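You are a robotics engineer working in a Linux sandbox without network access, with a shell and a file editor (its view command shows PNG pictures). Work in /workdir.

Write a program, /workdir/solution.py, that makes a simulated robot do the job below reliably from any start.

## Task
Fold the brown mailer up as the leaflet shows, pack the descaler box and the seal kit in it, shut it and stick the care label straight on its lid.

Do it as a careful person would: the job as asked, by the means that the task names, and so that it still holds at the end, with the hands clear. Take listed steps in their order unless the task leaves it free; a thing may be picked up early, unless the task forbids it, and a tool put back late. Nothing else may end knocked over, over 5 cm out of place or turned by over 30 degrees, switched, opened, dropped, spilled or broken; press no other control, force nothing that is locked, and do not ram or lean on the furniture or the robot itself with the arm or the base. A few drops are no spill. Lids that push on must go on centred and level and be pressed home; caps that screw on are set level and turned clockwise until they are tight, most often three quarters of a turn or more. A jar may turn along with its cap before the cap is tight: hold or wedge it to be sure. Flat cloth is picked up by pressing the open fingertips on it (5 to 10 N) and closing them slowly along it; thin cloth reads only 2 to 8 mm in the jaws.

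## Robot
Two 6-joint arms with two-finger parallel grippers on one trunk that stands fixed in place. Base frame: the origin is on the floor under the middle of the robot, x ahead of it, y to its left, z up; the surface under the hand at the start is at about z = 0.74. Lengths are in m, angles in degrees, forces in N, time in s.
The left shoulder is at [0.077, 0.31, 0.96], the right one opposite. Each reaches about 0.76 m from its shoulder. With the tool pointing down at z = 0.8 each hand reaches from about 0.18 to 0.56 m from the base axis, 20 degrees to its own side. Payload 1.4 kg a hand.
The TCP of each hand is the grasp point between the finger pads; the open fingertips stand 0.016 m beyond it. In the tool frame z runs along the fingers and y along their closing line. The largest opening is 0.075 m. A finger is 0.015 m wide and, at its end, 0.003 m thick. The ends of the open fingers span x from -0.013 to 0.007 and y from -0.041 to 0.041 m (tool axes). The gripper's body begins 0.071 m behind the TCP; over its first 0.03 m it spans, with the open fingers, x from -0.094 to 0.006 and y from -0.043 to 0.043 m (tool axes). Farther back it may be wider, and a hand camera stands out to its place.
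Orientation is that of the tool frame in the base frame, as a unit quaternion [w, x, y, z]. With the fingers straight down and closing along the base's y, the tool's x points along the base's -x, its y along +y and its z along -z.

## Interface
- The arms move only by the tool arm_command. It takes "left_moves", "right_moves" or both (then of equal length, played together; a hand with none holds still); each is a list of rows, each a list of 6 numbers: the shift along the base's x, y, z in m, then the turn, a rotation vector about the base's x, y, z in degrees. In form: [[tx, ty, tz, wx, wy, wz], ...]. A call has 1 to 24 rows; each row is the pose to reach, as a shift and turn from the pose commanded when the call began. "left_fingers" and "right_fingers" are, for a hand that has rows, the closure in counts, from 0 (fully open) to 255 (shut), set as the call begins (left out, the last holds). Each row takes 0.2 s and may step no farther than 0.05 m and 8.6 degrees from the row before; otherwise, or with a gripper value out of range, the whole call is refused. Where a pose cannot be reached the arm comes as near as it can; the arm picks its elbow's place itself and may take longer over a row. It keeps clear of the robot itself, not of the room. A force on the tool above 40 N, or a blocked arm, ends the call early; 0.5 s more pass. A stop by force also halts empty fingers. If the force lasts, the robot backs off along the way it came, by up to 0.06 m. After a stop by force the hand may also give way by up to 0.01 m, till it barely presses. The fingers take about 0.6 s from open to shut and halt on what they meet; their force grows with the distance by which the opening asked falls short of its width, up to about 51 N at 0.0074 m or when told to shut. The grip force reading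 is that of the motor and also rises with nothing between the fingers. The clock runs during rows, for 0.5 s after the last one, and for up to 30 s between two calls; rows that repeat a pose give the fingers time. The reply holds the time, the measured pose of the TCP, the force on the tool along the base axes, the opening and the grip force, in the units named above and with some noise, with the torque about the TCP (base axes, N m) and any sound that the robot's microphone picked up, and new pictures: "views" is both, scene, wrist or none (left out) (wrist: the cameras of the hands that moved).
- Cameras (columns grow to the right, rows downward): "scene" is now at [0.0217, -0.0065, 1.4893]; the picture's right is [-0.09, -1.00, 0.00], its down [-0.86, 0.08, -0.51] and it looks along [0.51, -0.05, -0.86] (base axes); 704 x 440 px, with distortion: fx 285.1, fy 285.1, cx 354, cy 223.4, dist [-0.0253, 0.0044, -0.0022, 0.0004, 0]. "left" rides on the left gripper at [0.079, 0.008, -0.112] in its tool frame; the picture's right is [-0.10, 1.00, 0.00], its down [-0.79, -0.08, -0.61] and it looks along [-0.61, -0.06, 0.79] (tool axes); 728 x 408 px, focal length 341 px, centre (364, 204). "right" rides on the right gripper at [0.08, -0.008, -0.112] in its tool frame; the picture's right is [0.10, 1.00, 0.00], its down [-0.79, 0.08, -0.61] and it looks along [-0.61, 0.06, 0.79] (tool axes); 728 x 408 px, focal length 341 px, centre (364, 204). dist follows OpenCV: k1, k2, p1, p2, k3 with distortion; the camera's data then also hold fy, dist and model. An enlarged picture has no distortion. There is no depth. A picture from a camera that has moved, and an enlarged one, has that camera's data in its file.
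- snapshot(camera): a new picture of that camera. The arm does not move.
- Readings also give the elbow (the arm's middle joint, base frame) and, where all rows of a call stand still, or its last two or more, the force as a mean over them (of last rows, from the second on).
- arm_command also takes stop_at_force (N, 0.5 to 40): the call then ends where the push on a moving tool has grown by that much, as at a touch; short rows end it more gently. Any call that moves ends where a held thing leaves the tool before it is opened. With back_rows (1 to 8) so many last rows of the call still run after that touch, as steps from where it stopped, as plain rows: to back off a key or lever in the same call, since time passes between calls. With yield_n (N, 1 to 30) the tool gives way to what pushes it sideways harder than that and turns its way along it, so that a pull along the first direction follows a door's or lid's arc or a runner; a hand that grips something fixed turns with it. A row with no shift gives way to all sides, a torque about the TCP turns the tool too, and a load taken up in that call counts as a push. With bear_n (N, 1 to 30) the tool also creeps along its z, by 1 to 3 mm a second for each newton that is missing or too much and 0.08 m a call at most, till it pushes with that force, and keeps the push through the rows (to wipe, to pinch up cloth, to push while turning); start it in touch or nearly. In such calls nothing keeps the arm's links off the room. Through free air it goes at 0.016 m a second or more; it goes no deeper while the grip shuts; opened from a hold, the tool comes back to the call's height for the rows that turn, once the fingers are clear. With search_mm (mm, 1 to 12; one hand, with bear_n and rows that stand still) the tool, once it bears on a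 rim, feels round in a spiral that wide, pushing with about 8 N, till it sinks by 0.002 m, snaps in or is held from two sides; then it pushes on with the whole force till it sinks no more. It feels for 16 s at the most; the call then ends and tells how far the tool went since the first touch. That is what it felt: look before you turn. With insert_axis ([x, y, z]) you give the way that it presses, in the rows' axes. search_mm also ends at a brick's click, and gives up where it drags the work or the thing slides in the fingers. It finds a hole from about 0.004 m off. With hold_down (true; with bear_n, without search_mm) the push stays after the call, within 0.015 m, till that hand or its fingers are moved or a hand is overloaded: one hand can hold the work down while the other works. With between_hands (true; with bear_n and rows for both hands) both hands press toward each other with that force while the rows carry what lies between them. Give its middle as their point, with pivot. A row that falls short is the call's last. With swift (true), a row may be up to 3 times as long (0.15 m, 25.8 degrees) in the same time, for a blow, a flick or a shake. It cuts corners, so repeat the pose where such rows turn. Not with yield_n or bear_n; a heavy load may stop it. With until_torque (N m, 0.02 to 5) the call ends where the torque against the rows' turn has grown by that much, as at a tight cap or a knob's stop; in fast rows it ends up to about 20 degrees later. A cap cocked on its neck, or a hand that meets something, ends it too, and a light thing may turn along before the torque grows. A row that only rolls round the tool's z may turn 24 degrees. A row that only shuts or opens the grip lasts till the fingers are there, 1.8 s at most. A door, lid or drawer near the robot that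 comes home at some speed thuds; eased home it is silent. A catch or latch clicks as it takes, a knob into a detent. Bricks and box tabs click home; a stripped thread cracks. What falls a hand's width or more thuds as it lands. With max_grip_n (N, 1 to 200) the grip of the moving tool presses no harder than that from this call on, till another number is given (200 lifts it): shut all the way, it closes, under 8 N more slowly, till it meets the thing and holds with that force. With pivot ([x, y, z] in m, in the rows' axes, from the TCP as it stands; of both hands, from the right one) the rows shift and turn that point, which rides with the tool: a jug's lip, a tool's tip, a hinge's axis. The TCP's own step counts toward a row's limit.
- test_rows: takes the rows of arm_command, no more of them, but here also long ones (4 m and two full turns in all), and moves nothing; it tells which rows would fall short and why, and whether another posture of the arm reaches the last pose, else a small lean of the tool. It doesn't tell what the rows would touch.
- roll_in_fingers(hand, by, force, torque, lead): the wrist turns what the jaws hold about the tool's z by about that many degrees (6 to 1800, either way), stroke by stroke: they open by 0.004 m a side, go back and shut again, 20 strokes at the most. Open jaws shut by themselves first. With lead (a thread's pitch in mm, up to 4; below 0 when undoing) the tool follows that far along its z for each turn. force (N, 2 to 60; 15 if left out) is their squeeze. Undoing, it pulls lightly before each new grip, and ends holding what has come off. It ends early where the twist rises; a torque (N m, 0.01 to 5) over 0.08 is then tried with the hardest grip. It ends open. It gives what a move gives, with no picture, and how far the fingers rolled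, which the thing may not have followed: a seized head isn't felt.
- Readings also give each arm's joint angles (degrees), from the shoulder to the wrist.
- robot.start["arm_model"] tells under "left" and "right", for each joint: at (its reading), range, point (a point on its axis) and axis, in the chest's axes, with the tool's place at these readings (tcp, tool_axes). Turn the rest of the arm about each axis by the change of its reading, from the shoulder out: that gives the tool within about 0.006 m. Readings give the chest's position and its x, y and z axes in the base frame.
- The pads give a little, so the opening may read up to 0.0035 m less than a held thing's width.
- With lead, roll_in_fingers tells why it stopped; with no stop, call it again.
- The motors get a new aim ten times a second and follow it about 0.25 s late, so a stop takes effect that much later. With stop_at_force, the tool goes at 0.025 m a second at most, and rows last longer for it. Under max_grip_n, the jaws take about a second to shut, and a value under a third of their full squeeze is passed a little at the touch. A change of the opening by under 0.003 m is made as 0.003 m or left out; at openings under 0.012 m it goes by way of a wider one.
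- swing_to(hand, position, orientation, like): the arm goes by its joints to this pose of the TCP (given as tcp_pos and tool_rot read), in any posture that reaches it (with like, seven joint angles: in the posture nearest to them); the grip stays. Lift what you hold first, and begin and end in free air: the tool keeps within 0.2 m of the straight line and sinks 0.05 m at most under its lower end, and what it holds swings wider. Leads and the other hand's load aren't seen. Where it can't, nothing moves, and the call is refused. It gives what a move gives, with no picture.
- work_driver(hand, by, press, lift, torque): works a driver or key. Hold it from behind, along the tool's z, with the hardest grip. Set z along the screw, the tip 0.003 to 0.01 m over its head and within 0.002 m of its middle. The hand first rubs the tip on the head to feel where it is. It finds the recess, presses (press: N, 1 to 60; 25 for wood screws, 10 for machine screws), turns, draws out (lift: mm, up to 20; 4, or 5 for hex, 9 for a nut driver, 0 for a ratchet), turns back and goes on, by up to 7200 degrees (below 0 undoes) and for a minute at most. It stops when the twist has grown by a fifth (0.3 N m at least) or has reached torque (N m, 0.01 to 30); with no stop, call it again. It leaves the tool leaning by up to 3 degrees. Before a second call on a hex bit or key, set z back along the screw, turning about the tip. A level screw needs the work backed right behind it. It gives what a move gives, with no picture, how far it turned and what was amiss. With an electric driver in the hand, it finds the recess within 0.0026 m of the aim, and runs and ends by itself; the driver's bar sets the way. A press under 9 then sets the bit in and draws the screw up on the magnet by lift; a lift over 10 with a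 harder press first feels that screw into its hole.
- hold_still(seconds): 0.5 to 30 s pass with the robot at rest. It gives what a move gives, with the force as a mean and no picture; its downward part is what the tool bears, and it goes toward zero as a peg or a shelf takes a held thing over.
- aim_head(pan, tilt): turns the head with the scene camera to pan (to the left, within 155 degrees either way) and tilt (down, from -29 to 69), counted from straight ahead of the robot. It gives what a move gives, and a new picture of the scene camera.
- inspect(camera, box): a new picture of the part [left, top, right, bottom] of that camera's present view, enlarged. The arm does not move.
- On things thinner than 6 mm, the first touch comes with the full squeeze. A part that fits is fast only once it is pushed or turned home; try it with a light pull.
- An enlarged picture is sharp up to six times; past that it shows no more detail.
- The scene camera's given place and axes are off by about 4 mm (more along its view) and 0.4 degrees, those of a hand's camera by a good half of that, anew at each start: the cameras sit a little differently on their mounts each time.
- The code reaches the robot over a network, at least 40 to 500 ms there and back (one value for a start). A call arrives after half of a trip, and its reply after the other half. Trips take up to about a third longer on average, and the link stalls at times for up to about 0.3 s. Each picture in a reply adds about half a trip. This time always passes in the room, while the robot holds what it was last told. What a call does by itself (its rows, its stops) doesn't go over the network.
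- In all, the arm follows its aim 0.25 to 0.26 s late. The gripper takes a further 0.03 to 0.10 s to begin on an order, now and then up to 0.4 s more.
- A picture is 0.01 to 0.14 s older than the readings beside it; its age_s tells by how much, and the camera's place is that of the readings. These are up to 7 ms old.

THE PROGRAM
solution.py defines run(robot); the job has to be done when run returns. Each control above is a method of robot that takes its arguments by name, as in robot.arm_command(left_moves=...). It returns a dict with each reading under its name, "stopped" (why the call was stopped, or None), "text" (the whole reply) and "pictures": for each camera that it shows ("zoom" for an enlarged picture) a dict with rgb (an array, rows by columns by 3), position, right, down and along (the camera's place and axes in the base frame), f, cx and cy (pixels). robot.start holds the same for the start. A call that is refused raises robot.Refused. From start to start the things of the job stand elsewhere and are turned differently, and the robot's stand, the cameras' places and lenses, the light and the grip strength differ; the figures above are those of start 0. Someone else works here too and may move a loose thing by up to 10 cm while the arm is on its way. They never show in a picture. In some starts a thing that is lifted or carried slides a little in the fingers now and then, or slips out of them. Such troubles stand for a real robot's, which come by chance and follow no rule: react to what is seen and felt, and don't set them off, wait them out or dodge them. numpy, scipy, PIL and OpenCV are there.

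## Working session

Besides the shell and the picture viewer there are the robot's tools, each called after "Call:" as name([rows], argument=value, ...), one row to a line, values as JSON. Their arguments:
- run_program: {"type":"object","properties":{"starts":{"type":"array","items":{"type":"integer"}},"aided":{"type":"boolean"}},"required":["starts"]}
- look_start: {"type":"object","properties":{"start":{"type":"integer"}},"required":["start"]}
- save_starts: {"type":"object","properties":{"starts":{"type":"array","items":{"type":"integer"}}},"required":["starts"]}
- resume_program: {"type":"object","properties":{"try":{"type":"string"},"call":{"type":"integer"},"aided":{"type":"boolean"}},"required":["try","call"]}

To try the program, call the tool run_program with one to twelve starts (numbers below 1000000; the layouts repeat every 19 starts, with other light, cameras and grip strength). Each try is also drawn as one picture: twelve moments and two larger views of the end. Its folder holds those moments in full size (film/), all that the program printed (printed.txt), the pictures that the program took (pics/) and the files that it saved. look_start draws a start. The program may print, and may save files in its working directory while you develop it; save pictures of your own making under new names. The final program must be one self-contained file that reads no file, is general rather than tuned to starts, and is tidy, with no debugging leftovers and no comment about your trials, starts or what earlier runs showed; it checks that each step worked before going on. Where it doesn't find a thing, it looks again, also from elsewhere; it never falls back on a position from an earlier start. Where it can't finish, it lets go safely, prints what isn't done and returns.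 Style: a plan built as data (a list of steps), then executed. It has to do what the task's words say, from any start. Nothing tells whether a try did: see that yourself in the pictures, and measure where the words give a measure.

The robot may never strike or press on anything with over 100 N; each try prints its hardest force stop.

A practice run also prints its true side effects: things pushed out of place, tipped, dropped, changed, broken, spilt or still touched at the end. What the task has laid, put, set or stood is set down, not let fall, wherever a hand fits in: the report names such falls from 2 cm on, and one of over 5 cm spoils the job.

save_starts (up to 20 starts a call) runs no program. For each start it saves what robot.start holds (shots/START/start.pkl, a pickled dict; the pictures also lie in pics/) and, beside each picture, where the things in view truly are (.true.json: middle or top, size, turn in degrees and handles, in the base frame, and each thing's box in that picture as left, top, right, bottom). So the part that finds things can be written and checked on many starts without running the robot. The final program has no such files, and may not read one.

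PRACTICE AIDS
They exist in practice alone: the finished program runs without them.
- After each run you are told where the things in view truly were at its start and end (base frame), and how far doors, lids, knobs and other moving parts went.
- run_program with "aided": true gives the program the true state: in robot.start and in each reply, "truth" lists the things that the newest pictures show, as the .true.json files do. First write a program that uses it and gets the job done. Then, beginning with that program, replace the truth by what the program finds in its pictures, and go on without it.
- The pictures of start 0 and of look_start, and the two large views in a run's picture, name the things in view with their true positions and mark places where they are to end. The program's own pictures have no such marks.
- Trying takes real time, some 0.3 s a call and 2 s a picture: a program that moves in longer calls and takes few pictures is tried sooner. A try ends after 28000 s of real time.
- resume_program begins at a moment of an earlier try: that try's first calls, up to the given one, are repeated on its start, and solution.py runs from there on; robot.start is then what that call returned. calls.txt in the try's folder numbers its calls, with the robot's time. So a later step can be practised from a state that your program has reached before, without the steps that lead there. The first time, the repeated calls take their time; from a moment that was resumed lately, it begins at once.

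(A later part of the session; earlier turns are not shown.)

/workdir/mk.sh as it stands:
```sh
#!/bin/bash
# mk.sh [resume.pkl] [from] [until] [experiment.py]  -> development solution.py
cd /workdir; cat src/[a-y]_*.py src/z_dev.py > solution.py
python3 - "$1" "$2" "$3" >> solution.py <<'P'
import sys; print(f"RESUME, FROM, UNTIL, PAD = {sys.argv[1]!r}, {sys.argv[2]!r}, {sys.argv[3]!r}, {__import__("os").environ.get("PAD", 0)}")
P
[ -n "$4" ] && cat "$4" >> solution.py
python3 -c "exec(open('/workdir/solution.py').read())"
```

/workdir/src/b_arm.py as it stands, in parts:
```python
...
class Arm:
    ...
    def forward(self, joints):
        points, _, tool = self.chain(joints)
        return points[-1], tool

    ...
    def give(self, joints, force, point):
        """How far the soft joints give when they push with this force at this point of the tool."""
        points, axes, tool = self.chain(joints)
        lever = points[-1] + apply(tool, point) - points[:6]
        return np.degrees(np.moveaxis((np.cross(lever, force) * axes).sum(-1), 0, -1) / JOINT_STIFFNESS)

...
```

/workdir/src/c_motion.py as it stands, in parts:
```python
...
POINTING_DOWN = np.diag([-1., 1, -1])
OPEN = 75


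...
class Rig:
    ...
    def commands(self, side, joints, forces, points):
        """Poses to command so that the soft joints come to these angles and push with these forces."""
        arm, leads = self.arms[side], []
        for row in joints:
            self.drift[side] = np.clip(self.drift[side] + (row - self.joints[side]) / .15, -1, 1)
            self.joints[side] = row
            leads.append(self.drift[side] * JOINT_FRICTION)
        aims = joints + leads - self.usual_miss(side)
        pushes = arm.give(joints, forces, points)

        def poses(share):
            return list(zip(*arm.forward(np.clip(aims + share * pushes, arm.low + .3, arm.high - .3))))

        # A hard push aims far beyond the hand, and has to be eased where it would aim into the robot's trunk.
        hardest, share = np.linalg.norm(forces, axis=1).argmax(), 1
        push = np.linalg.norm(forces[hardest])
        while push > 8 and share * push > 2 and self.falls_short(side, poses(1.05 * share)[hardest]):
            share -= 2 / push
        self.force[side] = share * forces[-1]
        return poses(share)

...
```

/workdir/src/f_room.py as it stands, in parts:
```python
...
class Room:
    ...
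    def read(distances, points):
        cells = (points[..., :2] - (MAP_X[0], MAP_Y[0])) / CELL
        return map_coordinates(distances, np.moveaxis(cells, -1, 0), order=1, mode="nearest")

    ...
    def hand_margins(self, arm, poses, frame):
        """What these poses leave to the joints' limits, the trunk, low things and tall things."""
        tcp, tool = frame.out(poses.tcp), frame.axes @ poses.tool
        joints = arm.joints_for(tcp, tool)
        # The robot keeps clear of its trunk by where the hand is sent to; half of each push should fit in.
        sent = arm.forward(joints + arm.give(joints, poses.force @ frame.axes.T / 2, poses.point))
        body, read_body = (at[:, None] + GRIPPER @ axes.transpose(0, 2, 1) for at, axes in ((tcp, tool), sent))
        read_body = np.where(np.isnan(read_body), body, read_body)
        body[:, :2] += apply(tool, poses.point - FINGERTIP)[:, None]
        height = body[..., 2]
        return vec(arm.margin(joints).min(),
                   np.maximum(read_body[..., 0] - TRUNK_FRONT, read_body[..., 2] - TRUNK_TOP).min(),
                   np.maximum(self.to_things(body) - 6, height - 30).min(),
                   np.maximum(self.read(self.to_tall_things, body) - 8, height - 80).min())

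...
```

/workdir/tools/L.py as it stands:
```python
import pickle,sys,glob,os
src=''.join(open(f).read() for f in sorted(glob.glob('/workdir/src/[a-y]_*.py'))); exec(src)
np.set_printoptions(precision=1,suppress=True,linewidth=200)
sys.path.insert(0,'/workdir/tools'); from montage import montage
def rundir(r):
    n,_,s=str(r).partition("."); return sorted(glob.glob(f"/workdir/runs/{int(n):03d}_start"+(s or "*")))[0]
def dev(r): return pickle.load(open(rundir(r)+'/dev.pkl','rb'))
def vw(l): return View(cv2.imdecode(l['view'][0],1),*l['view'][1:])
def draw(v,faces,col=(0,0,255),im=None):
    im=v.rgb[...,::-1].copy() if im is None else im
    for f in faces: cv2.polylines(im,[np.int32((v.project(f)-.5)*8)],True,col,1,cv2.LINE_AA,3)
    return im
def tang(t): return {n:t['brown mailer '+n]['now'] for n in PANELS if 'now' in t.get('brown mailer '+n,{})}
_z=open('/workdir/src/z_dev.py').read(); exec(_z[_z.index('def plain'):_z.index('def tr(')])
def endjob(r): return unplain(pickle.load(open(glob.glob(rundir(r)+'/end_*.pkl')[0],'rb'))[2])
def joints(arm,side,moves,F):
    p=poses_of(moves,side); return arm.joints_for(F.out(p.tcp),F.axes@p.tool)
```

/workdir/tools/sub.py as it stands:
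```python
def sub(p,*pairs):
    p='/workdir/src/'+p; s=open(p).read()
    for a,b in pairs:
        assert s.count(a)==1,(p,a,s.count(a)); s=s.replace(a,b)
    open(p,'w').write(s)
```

```bash
cd /workdir; cat src/z_dev.py; cat scratch/t_stage.py; cat scratch/t_10.py
```

```text
# ---- development harness
import pickle, time, traceback, os
np.set_printoptions(precision=1, suppress=True, linewidth=200)
SHORT = lambda n: ''.join(w[0] for w in n.split()) if ' ' in n else n
DEV = dict(calls=0, looks=[], t0=time.time(), log=[], step='')
def T(rig): return {t['name']: t for t in rig.reply_any.get('truth') or []} if hasattr(rig, 'reply_any') else {}
_call = Rig.call
def call(self, name, **k):
    DEV['calls'] += 1; r = _call(self, name, **k); self.reply_any = {'truth': r.get('truth')} if name != 'test_rows' else getattr(self, 'reply_any', {})
    extra = name != 'test_rows' and [l for l in r.get('text', '').split('\n') if re.search('heard|short|reach|meet|leant|stopped in', l)]
    if name == 'test_rows' and 'would fall short' in r['text']: print(' (eased)', end='')
    if extra: print('   !', DEV['calls'], ' / '.join(extra)[:230])
    DEV['log'].append((DEV['calls'], DEV['step'], name, {a: b for a, b in k.items() if 'moves' not in a}, {a: b for a, b in r.items() if a not in ('pictures',)}, {s: self.arms[s].true_pose(self.read_joints(s)) for s in HAND}, {s: self.arms[s].true_pose(self.joints[s]) for s in HAND}))
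    for t in r.get('truth') or []:
        if 'centre' in t and not t['name'].startswith('brown mailer ') and t['name'] in ('brown mailer', 'seal kit', 'descaler box', 'care label', 'care set board', 'label feeder'):
            c = np.array(t['centre']) * 1000; o = DEV.setdefault('where', {}).get(t['name']); DEV['where'][t['name']] = c; DEV.setdefault('first', {}).setdefault(t['name'], c); DEV.setdefault('last', {})[t['name']] = t
            near = min(np.linalg.norm(self.reading(s)[0] + TABLE_TOP - c) for s in HAND)
            if o is not None and np.linalg.norm(c - o) > 8 and (t['name'] in ('care set board', 'label feeder') or near > 40) and not ('slide' in DEV['step'] and t['name'] == 'brown mailer' and name == 'arm_command' and len(k) > 3): DEV.setdefault('moved', []).append(f"#{DEV['calls']} {t['name']} {(c - o).round()} near {near:.0f} in {DEV['step']}")
    DEV.setdefault('angles', {}).update(true_angles(T(self)))
    return r
Rig.call = call
def true_angles(t):
    a = {n: t['brown mailer ' + n] for n in PANELS if 'brown mailer ' + n in t}
    return {n: v['now'] for n, v in a.items() if 'now' in v}
_fm = find_mailer
def find_mailer(view, table, on_table, balls, frame, expected, loose, locked):
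    t0 = time.time(); out = _fm(view, table, on_table, balls, frame, expected, loose, locked); t = T(DEV['job'].rig); ta = DEV.get('angles', {}); m = t.get('brown mailer')
    e = vec(*(out[0].origin[:2] - np.array(m['centre'][:2]) * 1000), wrap(out[0].yaw - m['yaw'])) if m else None
    print(f"  #{DEV['calls']} {out[0].pose} e{e} s{out[2]:.2f}", ' '.join(f"{SHORT(n)}={out[1].get(n, 0):.0f}/{ta.get(n, np.nan):.0f}" for n in PANELS if n in loose or abs(ta.get(n, out[1].get(n, 0)) - out[1].get(n, 0)) > (13 if 'inner' in n or 'top' in n else 6)))
    DEV['looks'].append(dict(call=DEV['calls'], step=DEV['step'], view=tuple(view), table=table, frame=frame.pose, expected=expected, former=dict(DEV['job'].angles), loose=loose, locked=set(locked), truth=t, out=(out[0].pose, out[1], out[2])))
    return out
_Room = Room.__init__
def room_init(self, view, table, mailer, goods, label):
    goods = list(goods); _Room(self, view, table, mailer, goods, label)
    DEV.setdefault('rooms', []).append(dict(view=tuple(view), table=table, frame=DEV['job'].frame.pose, goods=[g.pose for g in goods], label=label and label.pose, truth=T(DEV['job'].rig)))
Room.__init__ = room_init
_wp = Room.work_place
def work_place(self, arms, stages, now):
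    g, least = _wp(self, arms, stages, now); print('  goal', g.pose, self.mailer_margins(stages[0].rim, g).round(), *(self.hand_margins(arms[s], stages[0].poses[s], g).round() for s in HAND), f'{least:.2f} now {self.work_strain(arms, stages, now):.2f}'); return g, least
def spy(cls, name, show):
    f = getattr(cls, name)
    def g(self, *a):
        r = f(self, *a); print(' ', name, show(r, *a)); return r
    setattr(cls, name, g)
spy(Job, 'lies_in_tray', lambda r, n: r); spy(Job, 'peel_label', lambda r, g, l: (r, tuple(g), l.pose))
_hoa = Rig.height_over_aim
def hoa(self, side):
    r = _hoa(self, side)
    if self.state(side, AHEAD)[0][2] > 40: print(f' h{r:.1f}', end='')
    return r
Rig.height_over_aim = hoa
spy(Room, 'edge_to_shove', lambda r, *a: r and r.pose)
_rl = refind_label
def refind_label(view, frame, height, doubt):
    r = _rl(view, frame, height, doubt)
    if doubt != .1 or height != FEEDER.height: print('  label', frame.into(r.frame.origin), round(wrap(r.frame.yaw - frame.yaw), 1), round(r.bottom), round(r.share, 2))
    return r
Room.work_place = work_place
_sight = Arm.sight
def sight(self, view, joints, faces):
    before = self.true_pose(joints)[0]; b = self.true_view(view, joints); ok = _sight(self, view, joints, faces)
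    if ok: s = self.sightings[-1]; a = self.true_view(view, joints); d = lambda v: np.linalg.norm(s.place + s.axes @ v.axes.T @ (before - v.place) - before); print(f' cal {d(b):.1f}>{d(a):.1f}', end='')
    else: print(' cal X', end='')
    return ok
Arm.sight = sight
_touch = Arm.touch
def touch(self, joints):
    low = lambda: (lambda p: (p[0] + (FINGERTIP + BLADE) @ p[1].T)[:, 2].min())(self.true_pose(joints)); a = low(); _touch(self, joints); print(f' touch {a:.1f}>{low():.1f}', end='')
Arm.touch = touch
def plain(o):
    if isinstance(o, tuple) and hasattr(o, '_fields'): return ('NT', type(o).__name__, [plain(v) for v in o])
    if isinstance(o, (list, tuple)): return type(o)(plain(v) for v in o)
    if isinstance(o, dict): return {k: plain(v) for k, v in o.items()}
    if type(o).__name__ in ('Job', 'Rig', 'Arm', 'Room', 'Frame'): return ('OB', type(o).__name__, {k: plain(v) for k, v in o.__dict__.items() if k not in ('robot', 'reply')})
    return o
def unplain(o):
    if isinstance(o, tuple) and len(o) == 3 and isinstance(o[0], str) and o[0] == 'NT': return globals()[o[1]](*map(unplain, o[2]))
    if isinstance(o, tuple) and len(o) == 3 and isinstance(o[0], str) and o[0] == 'OB': c = globals()[o[1]]; x = c.__new__(c); x.__dict__.update(unplain(o[2])); return x
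    if isinstance(o, (list, tuple)): return type(o)(unplain(v) for v in o)
    if isinstance(o, dict): return {k: unplain(v) for k, v in o.items()}
    return o
def tr(job, *names):
    t = T(job.rig); return ' '.join(f"{n[:4]} {job.frame.into(np.array(t[n]['centre']) * 1000 - TABLE_TOP).round()} y{wrap(t[n]['yaw'] - job.frame.yaw):.0f} t{t[n]['tilt']}" for n in names or ('seal kit', 'descaler box', 'care label') if n in t)
def keep(job, tag, side=None, names=()):
    v = job.hand_view(side) if side else job.close_up(job.frame, job.angles); a = job.rig.arms[side or 1]
    pickle.dump(dict(view=tuple(v), truth=T(job.rig), frame=job.frame.pose, table=job.table, pose=a.true_pose(job.rig.read_joints(side or 1))), open(f'k_{tag}.pkl', 'wb'))
    print(' #', DEV['calls'], tag, tr(job, *names), 'w', round(job.rig.opening(-1), 1), round(job.rig.opening(1), 1))
def stepwise(job, moves, frame=None, tag=None, every=0):
    frame = frame or job.frame; n = 0
    for m in moves:
        (side, ways), = m.ways.items()
        for k, w in enumerate(ways):
            job.rig.play([m._replace(ways={side: [w]}, wait=m.wait * (k == len(ways) - 1))], frame); n += 1
            if every and n % every == 0: keep(job, f'{tag}{n}'); keep(job, f'{tag}{n}h', side)
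_bo = Job.back_off
def back_off(self): DEV.setdefault('retries', []).append(f"{DEV['calls']} {DEV['step']}"); _bo(self)
Job.back_off = back_off
def dump(job, tag): pickle.dump((DEV['step'], DEV['calls'], plain(job)), open(f"{tag}_{DEV['calls']}.pkl", 'wb'))
def steps(job, first, last):
    for s in PLAN[[first in s.task for s in PLAN].index(True):[last in s.task for s in PLAN].index(True) + 1]:
        DEV['step'] = s.task; print(s.task); s.action(job, *s.arguments)
def run(robot):
    first = 0
    if RESUME:
        task, DEV['calls'], job = pickle.load(open('/workdir/runs/' + RESUME, 'rb')); job = unplain(job); job.rig.robot, job.rig.reply = robot, robot.start
        first = [s.task for s in PLAN].index(FROM or task) + (not FROM)
        job.__dict__ = {**Job(robot).__dict__, **job.__dict__}; job.rig.__dict__ = {**Rig(robot).__dict__, **job.rig.__dict__}
    else: job = Job(robot)
    DEV['job'] = job; end = 'DONE'
    try:
        if 'experiment' in globals(): experiment(job); return
        for n, step in list(enumerate(PLAN))[first:]:
            DEV['step'] = step.task; print(f'\n[{n}] {step.task}', end=''); job.attempt(step)
            pickle.dump((step.task, DEV['calls'], plain(job)), open(f"s{n:02d}_{DEV['calls']}.pkl", 'wb'))
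            if UNTIL and UNTIL in step.task: break
    except Trouble as e: end = f'TROUBLE in [{n}] {DEV["step"]}: {e}' if 'experiment' not in globals() else f'TROUBLE {e}'
    except Exception: end = 'CRASH ' + traceback.format_exc()[-700:]
    finally:
        pickle.dump((DEV['step'], DEV['calls'], plain(job)), open(f"end_{DEV['calls']}.pkl", 'wb'))
        for l in DEV['looks'] + DEV.get('rooms', []): l['view'] = (cv2.imencode('.png', l['view'][0])[1],) + l['view'][1:]
        pickle.dump({k: DEV.get(k) for k in ('looks', 'rooms', 'log')}, open('dev.pkl', 'wb'))
        print('MOVED', *DEV.get('moved', []), sep='\n  ')
        L = DEV.get('last', {}); summary = ''
        if 'brown mailer' in L:
            m = L['brown mailer']; F = Frame(*np.array(m['centre'][:2]) * 1000, m['yaw'])
            summary = f'box {F.pose} ' + ' '.join(f"{n[:4]} {F.into(np.array(L[n]['centre']) * 1000 - TABLE_TOP).round()} y{wrap(L[n]['yaw'] - F.yaw):.0f} t{L[n]['tilt']}" for n in ('seal kit', 'descaler box', 'care label') if n in L)
            summary += ' ' + ' '.join(f'{SHORT(n)}={v:.0f}' for n, v in DEV['angles'].items() if abs(v - 90) > 3.5 and abs(v) > 2)
        print('\n' + '=' * PAD + '\n', end, 'calls', DEV['calls'], 'real', round(time.time() - DEV['t0']), 'sim', job.rig.reply['t'], 'clicks', job.rig.clicks, 'retries', DEV.get('retries', []), summary)
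exec(open('/workdir/tools/L.py').read())
import time
rooms=pickle.load(open('/workdir/scratch/rooms19.pkl','rb'))
for s in map(int,sys.argv[1:]):
    d,m=rooms[s]; v=vw(m); F=Frame(*m['frame']); G=[Frame(*g) for g in m['goods']]
    try: arms=unplain(pickle.load(open(glob.glob(d+'/s02_*.pkl')[0],'rb'))[2]).rig.arms
    except Exception as e: print(s,'no arms',e); continue
    R=Room(v,m['table'],mailer_faces(F,{}),G,m['label'] is not None and Frame(*m['label'])); t0=time.time()
    e=R.edge_to_shove(arms,board_under(G),F,STAGES[1:2]); o=f'{s} shove {e and e.pose} {e and round(R.best_shove(arms,e)[0],2)} {time.time()-t0:.0f}s'
    if e: R=R.with_board_shifted(-SHOVE*e.axes@X)
    for k in range(3):
        g,least=R.work_place(arms,STAGES[k:],F); now=R.work_strain(arms,STAGES[k:],F); stay=now<1.2*least+.4
        if not stay: F=g
        mm=np.concatenate([R.mailer_margins(STAGES[k].rim,F)]+[R.hand_margins(arms[q],STAGES[k].poses[q],F) for q in HAND])
        o+=f" | {'stay' if stay else F.pose.round()} min {mm.min():.0f}@{mm.argmin()} {R.work_strain(arms,STAGES[k:k+1],F):.1f}"
    print(o,'nudge',[int(R.hand_margins(arms[q],poses_of(nudge_goods(q),q),F)[:2].min()) for q in HAND],f'{time.time()-t0:.0f}s')
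# t_10.py layout stage : tight poses
exec(open('/workdir/tools/L.py').read())
d,m=pickle.load(open('/workdir/scratch/rooms19.pkl','rb'))[int(sys.argv[1])]; F=Frame(*m['frame']); G=[Frame(*g) for g in m['goods']]; k=int(sys.argv[2])
arms=unplain(pickle.load(open(glob.glob(d+'/s02_*.pkl')[0],'rb'))[2]).rig.arms
R=Room(vw(m),m['table'],mailer_faces(F,{}),G,Frame(*m['label'])); e=R.edge_to_shove(arms,board_under(G),F,STAGES[1:2]); R=R.with_board_shifted(-SHOVE*e.axes@X) if e else R
F,l=R.work_place(arms,STAGES[k:],F); print(e and e.pose,F.pose,l,R.mailer_margins(STAGES[k].rim,F))
for st in (RAISING,WALLING,CLOSING)[k]:
  for s in HAND:
    if not any(s in x.ways for x in st.moves): continue
    p=poses_of(st.moves,s); M=np.array([R.hand_margins(arms[s],Poses(*(x[i:i+1] for x in p)),F) for i in range(len(p.tcp))])
    for c,q in enumerate(('joint','trunk','low','tall')):
        if M[:,c].min()<9: print(st.task,HAND[s][0],q,{i:int(v) for i,v in enumerate(M[:,c]) if v<9})
```

```bash
cd /workdir; python3 scratch/t_10.py 11 0; python3 scratch/t_10.py 10 0; cat src/e_moves.py | head -330
```

```text
[381.  284.4 -87.1] [ 333.   38. -108.] 5.337841071266592 [ 7.1 61.9 28.8]
pry up the right side flap r trunk {2: 7, 3: 2, 4: -2, 5: 0, 6: 0, 7: 1, 8: 4, 9: 4, 10: 1, 11: -2, 12: 0, 13: 0, 14: 1, 15: 3, 16: 5, 17: 7, 26: 7, 27: 4, 28: -1, 29: 0, 30: 0, 31: 1, 32: 3, 33: 5, 34: 7, 49: 7}
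pry up the front wall r trunk {50: 8}
raise the lid l trunk {7: 7}
fold up the back wall r trunk {14: 4, 15: 0}
[406.8 162.8 -64.5] [365. -37. -95.] 3.084260074642865 [  0.6 128.2  67.2]
pry up the left side flap l low {1: 4, 2: 5, 3: 8, 4: 8, 27: 8, 49: 4}
# ---------------------------------------------------------------- hand movements, in the mailer's frame

LID_HINGE, LID_DEPTH, WING_HINGE = vec(0, 46, 58.5), 90.2, vec(72.8, 46, 58.5)


def resting(yaw=0):
    """Beside the mailer, clear of it however it is folded."""
    return Way((190, -20, 115), aim(yaw, 22))


def against(point, normal, tool, force):
    """The closed fingers lying against a face of the card and pushing along its normal."""
    return Way(point - normal * ((BLADE @ tool.T @ normal).max() + HALF_CARD), tool, force * normal)


def look_up(table, value):
    """Interpolates the rows of a table by its first column."""
    keys, *columns = vec(*table).T
    return [np.interp(value, keys, column) for column in columns]


# Fingers that sink in by more than a hold's "give" have slipped off their place.
Hold = namedtuple("Hold", "at lean tilt force give", defaults=(np.inf,))
ON_FLOOR = Hold((45, 15, 3), 0, 30, 24)
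BEFORE_LID = Hold((35, -12, 3), -25, 40, 24)
ON_OUTER_WALL = Hold((126, 0, 3), 0, 30, 24)
IN_TRAY = Hold((20, -17, 3), -22, 20, 15)
ON_WALL_TOP = Hold((78.7, -12, 60.5), -20, 30, 10, 2.5)


def hold_down(side, hold):
    (u, v, z), tool = hold.at, aim(0, hold.tilt, hold.lean)
    descent = [Way((u, v, height), tool) for height in (95, z + 8, z + 5, z + 2, z, z)]
    return [move(side, [Way((140, -20, 110), tool), *descent, Way(hold.at, tool, -hold.force * Z)], 0)]


def let_go(side, hold):
    return [move(side, [hold.at[2] + 1, 95, Way((140, -20, 110), aim(0, hold.tilt, hold.lean)), resting()])]


class Flap(namedtuple("Flap", "hinge outward length yaw lean")):
    """A flap that lies on the table and is raised by its free edge."""

    def way(self, out, up, tilt=3, push_out=0, push_up=0, jaws=0):
        along_u, along_v, _ = self.outward
        tool = aim(self.yaw, tilt * along_u + self.lean * abs(along_v), tilt * along_v - self.lean * abs(along_u))
        return Way(self.hinge + out * self.outward + up * Z, tool, push_out * self.outward + push_up * Z,
                   (0, np.sign(tool[:, 1] @ self.outward) * jaws / 2))

    def pad(self, beyond, up, push_in=0, push_up=0):
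        """The outer pad of the open hand, this far beyond the free edge."""
        return self.way(self.length + beyond, up, 3, -push_in, push_up, OPEN)

    def pad_on_arc(self, angle, push=4.5, beyond=0):
        return self.pad(self.length * (cos(angle) - 1) + beyond, self.length * sin(angle),
                        push * cos(angle), -push * sin(angle) / 2)

    def pry(self, side):
        """Bends the flap up with a pad on its edge, in three ever deeper bites, so that it stays off the table."""
        pad, arc = self.pad, self.pad_on_arc
        bite = [pad(0, 0, 4.5, -3), pad(0, 0, 6, -3), pad(0, 0, 4.5)]
        rise = [arc(angle) for angle in (2, 4, 6, 8, 11, 14, 18, 22, 26, 30, 35, 40, 45)]
        return [move(side, [pad(12, 80), pad(10, 15)], OPEN),
                move(side, [pad(8, 8), pad(4, 3), pad(4, 0, 0, -3)], step=5),
                move(side, bite + [pad(0, 2.5, 4.5)] * 2 + [pad(1, 2.5), pad(3, 0, 0, -3)], step=2),
                move(side, bite + rise[:9], step=8),
                move(side, [arc(20, 2), arc(14, 1), arc(8, 0, 1), arc(5, 0, 5), pad(3, 0, 0, -2)], step=3),
                move(side, bite + rise, step=8, wait=2),
                move(side, [arc(36, 1.5), arc(28, 1), arc(20, 0), arc(12, 0, 2), arc(8, 0, 10)], step=3),
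                move(side, [80])]

    def slip_under(self, side, z=4, depth=2):
        """Brings the closed fingers under the free edge."""
        return [move(side, [self.way(self.length + 10, 80, 14)], 0),
                move(side, [self.way(self.length + 10, z + 8, 14)]),
                move(side, [self.way(self.length + 8, z, 16), self.way(self.length - depth, z, 22, -1)], step=4)]

    def behind(self, angle, tilt=22, push_in=0, push=.7, depth=9):
        """The closed fingers behind the flap when it stands at this angle."""
        slope = max(angle, 100 - tilt)
        height = HALF_CARD + self.length * sin(angle) - depth * sin(slope) - 2 * cos(slope) * (angle > 90)
        return self.way(self.length * cos(angle) - depth * cos(slope) + 2.5 * sin(slope), max(1, height), tilt,
                        -push * sin(angle) - push_in * cos(angle), push * cos(angle) - push_in * sin(angle))


SIDE_FLAP = Flap(vec(141, -15, 0), X, 58.6, 0, 0)
FRONT_FLAP = Flap(vec(50, -46, 0), -Y, 57.8, 90, 0)
WING_FLAP = Flap(vec(72.8, 158, 0), X, 49.7, 0, 15)


def pry_side(side):
    return SIDE_FLAP.pry(side) + [move(side, [resting()])]


def pry_wing(side):
    return WING_FLAP.pry(side) + [move(side, [resting()])]


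def pry_front(side):
    return [move(side, [resting(90)])] + FRONT_FLAP.pry(side) + [move(side, [resting(90), resting()])]


def lift_overhanging_front(side):
    """Where the front wall stands out over the table's edge, the fingers get under it at once."""
    rise = [FRONT_FLAP.behind(angle, push_in=1) for angle in range(10, 51, 8)]
    return ([move(side, [resting(90), Way((120, -110, 100), aim(90, 0, -22))])] + FRONT_FLAP.slip_under(side, -7, 3)
            + [move(side, rise + rise[-2:0:-1], step=6), move(side, [FRONT_FLAP.way(75, 12, 22), 90, resting(90), resting()])])


def behind_lid(angle, radius, tilt=50, push=0, u=58, lean=0):
    """The closed fingers behind the lid, which stands in line with the back wall at this angle."""
    normal = vec(0, -sin(angle), cos(angle))
    on_lid = vec(u, 46 + radius * cos(angle), HALF_CARD + radius * sin(angle))
    return Way(on_lid - normal * (6 * sin(angle) + 2 * abs(cos(angle)) + HALF_CARD), aim(0, tilt, lean), push * normal)


def bearing_lid(angle, push=0):
    return behind_lid(angle, 105, push=push, u=62, lean=np.interp(angle, (15, 55), (-10, 0)))


def raising_lid(angle, push=.4):
    way = behind_lid(angle, np.interp(angle, (20, 70, 90, 120), (110, 105, 85, 50)),
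                     np.interp(angle, (10, 40, 130, 150), (54, 50, 50, 45)), push,
                     np.interp(angle, (10, 45, 80), (75, 70, 58)), np.interp(angle, (20, 60), (-18, 0)))
    return way._replace(force=way.force + np.interp(angle, (30, 70), (-1.5, 0)) * X)


def raise_lid(side):
    """Gets under the lid by way of its wing, raises it with the back wall and lets it down again."""
    wedge = [Way((u, 156, z), aim(0, tilt, -18), -push * X) for u, z, tilt, push in ((98, 5, 46, 0), (88, 4, 52, 1), (77, 4, 54, 1.5))]
    return WING_FLAP.slip_under(side) + [
        move(side, [WING_FLAP.behind(angle, angle + 6, 1, .4) for angle in (20, 26, 32)], step=8),
        move(side, wedge, step=5),
        move(side, [raising_lid(angle) for angle in (5, 10, 15, 20, 30, 40)], step=8),
        move(side, [raising_lid(angle) for angle in (50, 60, 70, 80, 85)], step=12),
        move(side, [bearing_lid(angle) for angle in range(75, 14, -10)], step=12)]


def crease_back_wall(side):
    """Folds the back wall far over, so that it springs back to upright."""
    return [move(side, [bearing_lid(angle, .2) for angle in range(25, 76, 10)]
                 + [raising_lid(angle) for angle in range(80, 131, 10)], step=12),
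            move(side, [raising_lid(140, 1), raising_lid(150, 2), raising_lid(158, 3), raising_lid(165, 4)], step=10, wait=40),
            move(side, [behind_lid(angle, 48) for angle in range(150, 74, -10)], step=8),
            move(side, [Way((150, 75, 70), aim(0, 45)), Way((190, 60, 100), aim(0, 35)), resting()])]


def straighten_wing(side):
    """Bends the pried wing back, out of the way of the side wall."""
    def pinch(angle, out=41, up=115):
        lid = turn(X, np.interp(angle, (-45, 10), (4, 0))) @ turn(Z, -angle)
        return Way(vec(72.8, 46, HALF_CARD) + lid @ (out, 0, up), lid @ aim(90, 17))

    return [move(side, [Way((170, -10, 170), aim(45, 22)), pinch(27, 55, 160)], 44),
            move(side, [pinch(27)]),
            move(side, [pinch(27)], 0, wait=3),
            move(side, [pinch(angle) for angle in np.linspace(27, -38, 9)], wait=15),
            move(side, [pinch(angle) for angle in np.linspace(-38, -8, 4)]),
            move(side, [pinch(-8)], 44, wait=2),
            move(side, [pinch(-8, 55, 165), Way((180, -10, 160), aim(60, 22)), resting()])]


def crease_front_wall(side):
    behind = FRONT_FLAP.behind
    return [move(side, [resting(90), Way((120, -110, 100), aim(90, 0, -22))])] + FRONT_FLAP.slip_under(side) + [
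        move(side, [behind(angle, push_in=2) for angle in range(16, 65, 8)], step=8),
        move(side, [behind(angle) for angle in range(72, 137, 8)], step=8),
        move(side, [behind(144, push=1.5), behind(152, push=2.5), behind(160, push=3.5), behind(165, push=4)], step=8, wait=40),
        move(side, [behind(angle, push=0) for angle in range(150, 69, -10)] + [90], step=8),
        move(side, [resting(90), resting()])]


def behind_ear(end, angle, postures, radius=32, push=.45):
    """The fingers behind an ear of the back (end 1) or front (-1) wall; postures: angle, height, yaw, tilt, lean."""
    height, *posture = look_up(postures, angle)
    on_ear = vec(78.4 + radius * cos(angle), end * (46 - radius * sin(angle)), height)
    return against(on_ear, vec(-sin(angle), -end * cos(angle), 0), aim(*posture), push)


def fold_back_ear(side):
    """Sweeps the ear in low down, where it does not jam, then higher up and far over."""
    low = (0, 7, 0, 40, 5), (34, 8, 0, 40, -5), (68, 9, 0, 45, -25), (100, 9, 0, 48, -28)
    high = ((34, 22, 0, 42, -12), (60, 22, 0, 46, -24), (90, 19, 10, 48, -30), (100, 18, 45, 45, -30),
            (112, 17, 80, 35, -28), (130, 15, 90, 5, -26), (165, 11, 90, 0, -28))
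    back = (90, 6, 90, 5, -12), (120, 7, 90, 0, -20), (150, 10, 90, 0, -26)
    return [move(side, [Way(at, aim(0, 40, 5)) for at in ((160, 75, 90), (128, 74, 28))], 0),
            move(side, [Way((112, 72, 8), aim(0, 40, 5))]),
            move(side, [behind_ear(1, angle, low) for angle in np.linspace(-12, 104, 13)], wait=8),
            move(side, [behind_ear(1, angle, low, push=0) for angle in range(90, 29, -15)]),
            move(side, [behind_ear(1, angle, high) for angle in range(30, 151, 10)]),
            move(side, [behind_ear(1, angle, high, push=.9) for angle in (158, 167)], wait=20),
            move(side, [behind_ear(1, angle, back, push=0) for angle in range(150, 104, -15)] + [Way((95, -4, 8), aim(90, 5, -10))]),
            move(side, [Way((110, -10, 40), aim(90, 5, -10)), Way((130, -15, 90), aim(90, 10, -5)), resting(90), resting()])]


def fold_front_ear(side):
    sweep = ((-10, 7, -55, 7, -10), (10, 8, -55, 7, -14), (30, 9, -48, 7, -20), (50, 10, -45, 9, -25),
             (90, 10, -45, 21, -26), (130, 8, -45, 35, -14), (150, 6, -42, 40, -6), (170, 6, -35, 35, 4))
    back = [(angle, 5, *posture) for angle, _, *posture in sweep]
    first, last = aim(-55, 7, -10), aim(-45, 21, -26)
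    return [move(side, [Way((160, -70, 100), aim(-30, 10, -5)), Way((125, -80, 90), first)], 0),
            move(side, [Way((113, -76, 8), first)]),
            move(side, [behind_ear(-1, angle, sweep, 36) for angle in range(-20, 151, 10)]),
            move(side, [behind_ear(-1, angle, sweep, 36, 1) for angle in (160, 170)], wait=15),
            move(side, [behind_ear(-1, angle, back, 36, 0) for angle in range(160, 89, -14)] + [Way((100, -15, 8), last)]),
            move(side, [Way((125, -15, 90), last), resting()])]


def right_back_wall(side):
    """Nudges the back wall upright again."""
    return [move(side, [Way((190, 90, 110), aim(0, 40)), behind_lid(48, 100, u=150)], 0),
            move(side, [behind_lid(48, 100, u=62)]),
            move(side, [behind_lid(angle, 100, push=.1, u=62) for angle in (55, 65, 75, 84, 89)], step=10),
            move(side, [behind_lid(65, 100, u=62), Way((165, 95, 110), aim(0, 45)), Way((190, 70, 110), aim(0, 35)), resting()])]


def behind_inner_wall(outer, inner, radius, tilt, lean=0, jaws=0, push=.2, v=-4):
    """The outer finger behind the inner wall, given the slopes of the outer and the inner wall."""
    middle, normal = (outer + inner) / 2, vec(-sin(inner), 0, cos(inner))
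    top = vec(80.6 + 58.1 * cos(outer) + 2.5 * cos(middle), v, HALF_CARD + 58.1 * sin(outer) + 2.5 * sin(middle))
    return Way(top + radius * vec(cos(inner), 0, sin(inner)) - normal * (2.5 if inner < 150 else 1),
               aim(0, tilt, lean), push * normal, (0, jaws / 2))


def roll_side_wall(side):
    """Raises the side flap against the ears and turns its inner wall over them."""
    def under_edge(outer, inner, tilt):
        slope, way = max(inner, 100 - tilt), behind_inner_wall(outer, inner, 58, tilt, -20, v=-15)
        return way._replace(at=way.at - 10 * vec(cos(slope), 0, sin(slope)), force=way.force - .5 * X)

    rise = (32, 47, 44, -20), (42, 47, 42, -20), (52, 47, 38, -20), (62, 47, 30, -22), (72, 47, 22, -27), (82, 45, 14, -30), (88, 45, 8, -32)
    return SIDE_FLAP._replace(lean=20).slip_under(side) + [
        move(side, [under_edge(*each) for each in ((2, 16, 26), (6, 25, 32), (11, 33, 38), (17, 42, 44), (24, 49, 46))], step=8),
        move(side, [behind_inner_wall(outer, outer + 22, *rest) for outer, *rest in rise], step=10),
        move(side, [behind_inner_wall(88, 110, 45, 5, -32, 48)], 48),
        move(side, [behind_inner_wall(90, inner, 44, 0, -32, 48, .45) for inner in range(130, 211, 20)], step=10)] + squeeze_side_wall(side)


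def around_side_wall(z, push=0, jaws=0):
    return Way((83 if jaws else 78.1, -4, z), aim(0, 0, -32), -push * Z, (0, -jaws / 2))


def squeeze_side_wall(side):
    return [move(side, [around_side_wall(27, jaws=32)], 32),
            move(side, [around_side_wall(20, jaws=24), around_side_wall(15, jaws=24)], 24),
            move(side, [around_side_wall(18)], 0, wait=3, grip=200)]


def drag_side_wall(side, grip):
    """Drags the squeezed double wall down, so that its tab clicks into the floor."""
    push = 1.6 * grip
    return [move(side, [around_side_wall(18)], 0, wait=4, grip=grip),
            move(side, [around_side_wall(17, push / 2), around_side_wall(15, push), around_side_wall(12, push)], step=2, wait=2),
            move(side, [around_side_wall(14)])]


def leave_side_wall(side):
    return [move(side, [around_side_wall(14)], 26, wait=1, grip=200),
            move(side, [100, Way((170, -25, 110), aim(0, 15, -20)), resting()])]


def start_wing(side):
    """Turns the wing past the side wall's end with the lid leant back, since it may catch there."""
    def pinch(angle, lid=0, back=0):
        wing = turn(X, lid) @ turn(Z, -angle)
        tool = wing @ aim(90, 32)
        return Way(WING_HINGE + wing @ (38, 0, 55) - back * tool @ Z, tool)

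    return [move(side, [Way((180, -10, 160), aim(60, 25)), pinch(-4, back=55)], 36),
            move(side, [pinch(-4)]),
            move(side, [pinch(-4)], 0, wait=3),
            move(side, [pinch(angle, np.interp(angle, (0, 25, 60), (-13, -14, -4))) for angle in np.linspace(4, 115, 9)], step=10, wait=4),
            move(side, [pinch(85, -2), pinch(55)], step=10),
            move(side, [pinch(55)], 24, wait=2),
            move(side, [pinch(55, back=50), Way((170, -10, 130), aim(60, 30)), resting(45)])]


def fold_wing(side):
    postures = ((20, 35, 28, 0, 52, 8), (50, 31, 28, 0, 50, 2), (90, 31, 30, 0, 47, -10),
                (120, 33, 34, -3, 45, -16), (150, 35, 38, -7, 42, -22), (175, 36, 40, -11, 40, -25))

    def behind(angle, push=.4):
        radius, height, lid, tilt, lean = look_up(postures, angle)
        wing = turn(X, lid * (push > 0)) @ turn(Z, -angle)
        return against(WING_HINGE + wing @ (radius, 0, height), wing @ -Y, aim(90, tilt, lean), push)

    return [move(side, [Way((160, 40, 105), aim(90, 48, 5))], 0),
            move(side, [behind(angle) for angle in range(16, 173, 13)], wait=12),
            move(side, [behind(angle, 0) for angle in (150, 130, 110, 95)] + [Way((100, 0, 100), aim(90, 45, -10))]),
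            move(side, [Way((170, -15, 120), aim(90, 30)), resting()])]


def on_tuck_flap(lid, tuck, radius, u):
    """A point of the tuck flap and the flap's turn from upright, given the angles of its and the lid's creases."""
    flap = turn(X, lid + tuck)
    return LID_HINGE + u * X + turn(X, lid) @ Z * LID_DEPTH + flap @ Z * radius, flap


def crease_tuck_flap(side):
    def pinch(lid, tuck, radius=33):
        point, flap = on_tuck_flap(lid, tuck, radius, 20)
        return Way(point, flap @ aim(90, 25))

    return [move(side, [Way((170, -10, 200), aim(60, 22)), Way((90, 40, 235), aim(90, 25)), pinch(0, 0, 75)], 44),
            move(side, [pinch(0, 0)]),
            move(side, [pinch(0, 0)], 0, wait=3),
            move(side, [pinch(-15 * share, 90 * share) for share in np.linspace(0, 1, 9)], wait=8),
            move(side, [pinch(-5, 45)]),
            move(side, [pinch(-5, 45)], 30, wait=2),
            move(side, [pinch(-5, 45, 75), Way((170, -20, 200), aim(90, 22)), resting(90), resting()])]


CAP_JAWS = 42


def shut_lid(side):
    """The half open hand caps the tuck flap: the front finger steers it in, the rear one drives the lid down."""
    def cap(lid, tuck):
        point, flap = on_tuck_flap(lid, tuck, 35, 25)
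        point, normal, leans = point + flap @ Y, turn(X, lid) @ Y, np.linspace(-35, 5, 81)
        rear_tips = point + CAP_JAWS * turn(X, -leans) @ Y
        lean = leans[np.abs((rear_tips - LID_HINGE) @ normal - 1).argmin()] if lid > 25 else 3
        return Way(point, turn(X, -lean) @ aim(90, 25),
                   -.6 * flap @ Y - .5 * normal * (lid > 25), (6, CAP_JAWS / 2))

    caps = [cap(*each) for each in ((0, 20), (2, 40), (5, 60), (8, 80), (10, 95), (14, 106), (22, 110), (32, 111),
                                    (42, 112), (50, 112), (56, 112), (60, 112), (64, 112))]
    return [move(side, [resting(90), Way((170, -20, 200), aim(90, 22)), caps[0]._replace(at=caps[0].at + (0, -10, 40), force=0 * Z)], CAP_JAWS),
            move(side, caps[:6]),
            move(side, caps[6:9]),
```

```bash
cd /workdir; cp -r src scratch/src_bak_094; python3 - <<'E'
exec(open('tools/sub.py').read())
sub('f_room.py',('''        # The robot keeps clear of its trunk by where the hand is sent to; half of each push should fit in.
        sent = arm.forward(joints + arm.give(joints, poses.force @ frame.axes.T / 2, poses.point))
''','''        # The robot keeps clear of its trunk by where the hand is sent to, so the first newtons of each push have to fit in.
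        force = poses.force * FULL_PUSH / np.maximum(np.linalg.norm(poses.force, axis=1, keepdims=True), FULL_PUSH)
        sent = arm.forward(joints + arm.give(joints, force @ frame.axes.T, poses.point))
'''))
sub('c_motion.py',('OPEN = 75\n','OPEN, FULL_PUSH = 75, 8\n'),('while push > 8 and','while push > FULL_PUSH and'))
E
PAD=1900 ./mk.sh; (python3 scratch/t_stage.py 0 10 11 2 3 4 > scratch/a.txt &  python3 scratch/t_stage.py 5 6 8 9 14 18 > scratch/b.txt; wait); cat scratch/a.txt scratch/b.txt
```

```text
0 shove [465.7 170.1 -73. ] 0.0 6s | [369. -53. -97.] min 16@0 0.3 | [399. -46. -94.] min 8@6 0.8 | stay min 21@6 0.1 nudge [42, 49] 13s
10 shove [406.8 162.8 -64.5] 0.0 4s | [361. -40. -94.] min 3@9 1.8 | [377. -52. -91.] min 5@6 1.0 | [383. -20. -98.] min 17@6 0.2 nudge [35, 32] 12s
11 shove [381.  284.4 -87.1] 0.0 0s | [ 337.   18. -100.] min -0@0 2.5 | [381.  73. -91.] min 15@10 0.5 | [373.  50. -97.] min 17@6 0.3 nudge [32, 24] 8s
2 shove None None 2s | [381. -86. -91.] min 20@3 0.2 | stay min 8@6 0.7 | stay min 20@6 0.1 nudge [37, 50] 8s
3 shove None None 1s | [393. -13. -90.] min 16@3 0.3 | stay min 19@1 0.2 | stay min 19@1 0.2 nudge [53, 47] 7s
4 shove [ 391.5  160.3 -109.4] 0.0 0s | [367. -49. -95.] min 17@2 0.3 | stay min 9@4 0.6 | stay min 17@2 0.2 nudge [29, 24] 7s
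5 shove [370.3 248.3 -95.4] 0.0 0s | stay min 11@3 0.5 | [379.  42. -92.] min 23@4 0.2 | stay min 10@3 0.4 nudge [34, 37] 7s
6 shove [ 428.9  202.6 -102. ] 0.0 0s | [367.  -4. -95.] min 17@2 0.2 | stay min 8@4 0.7 | stay min 17@2 0.2 nudge [30, 22] 7s
8 shove None None 2s | [407. -32. -91.] min 23@3 0.1 | stay min 25@7 0.1 | stay min 19@6 0.2 nudge [61, 59] 8s
9 shove None None 1s | [395. -12. -86.] min 16@3 0.5 | stay min 13@9 0.5 | stay min 14@6 0.4 nudge [53, 45] 8s
14 shove None None 1s | [ 368. -131.  -97.] min 11@0 0.6 | [ 386. -134.  -90.] min 5@6 0.8 | [397. -62. -90.] min 33@6 0.0 nudge [52, 52] 9sTraceback (most recent call last):
  File "/workdir/scratch/t_stage.py", line 5, in <module>
    d,m=rooms[s]; v=vw(m); F=Frame(*m['frame']); G=[Frame(*g) for g in m['goods']]
        ~~~~~^^^
KeyError: 18
```

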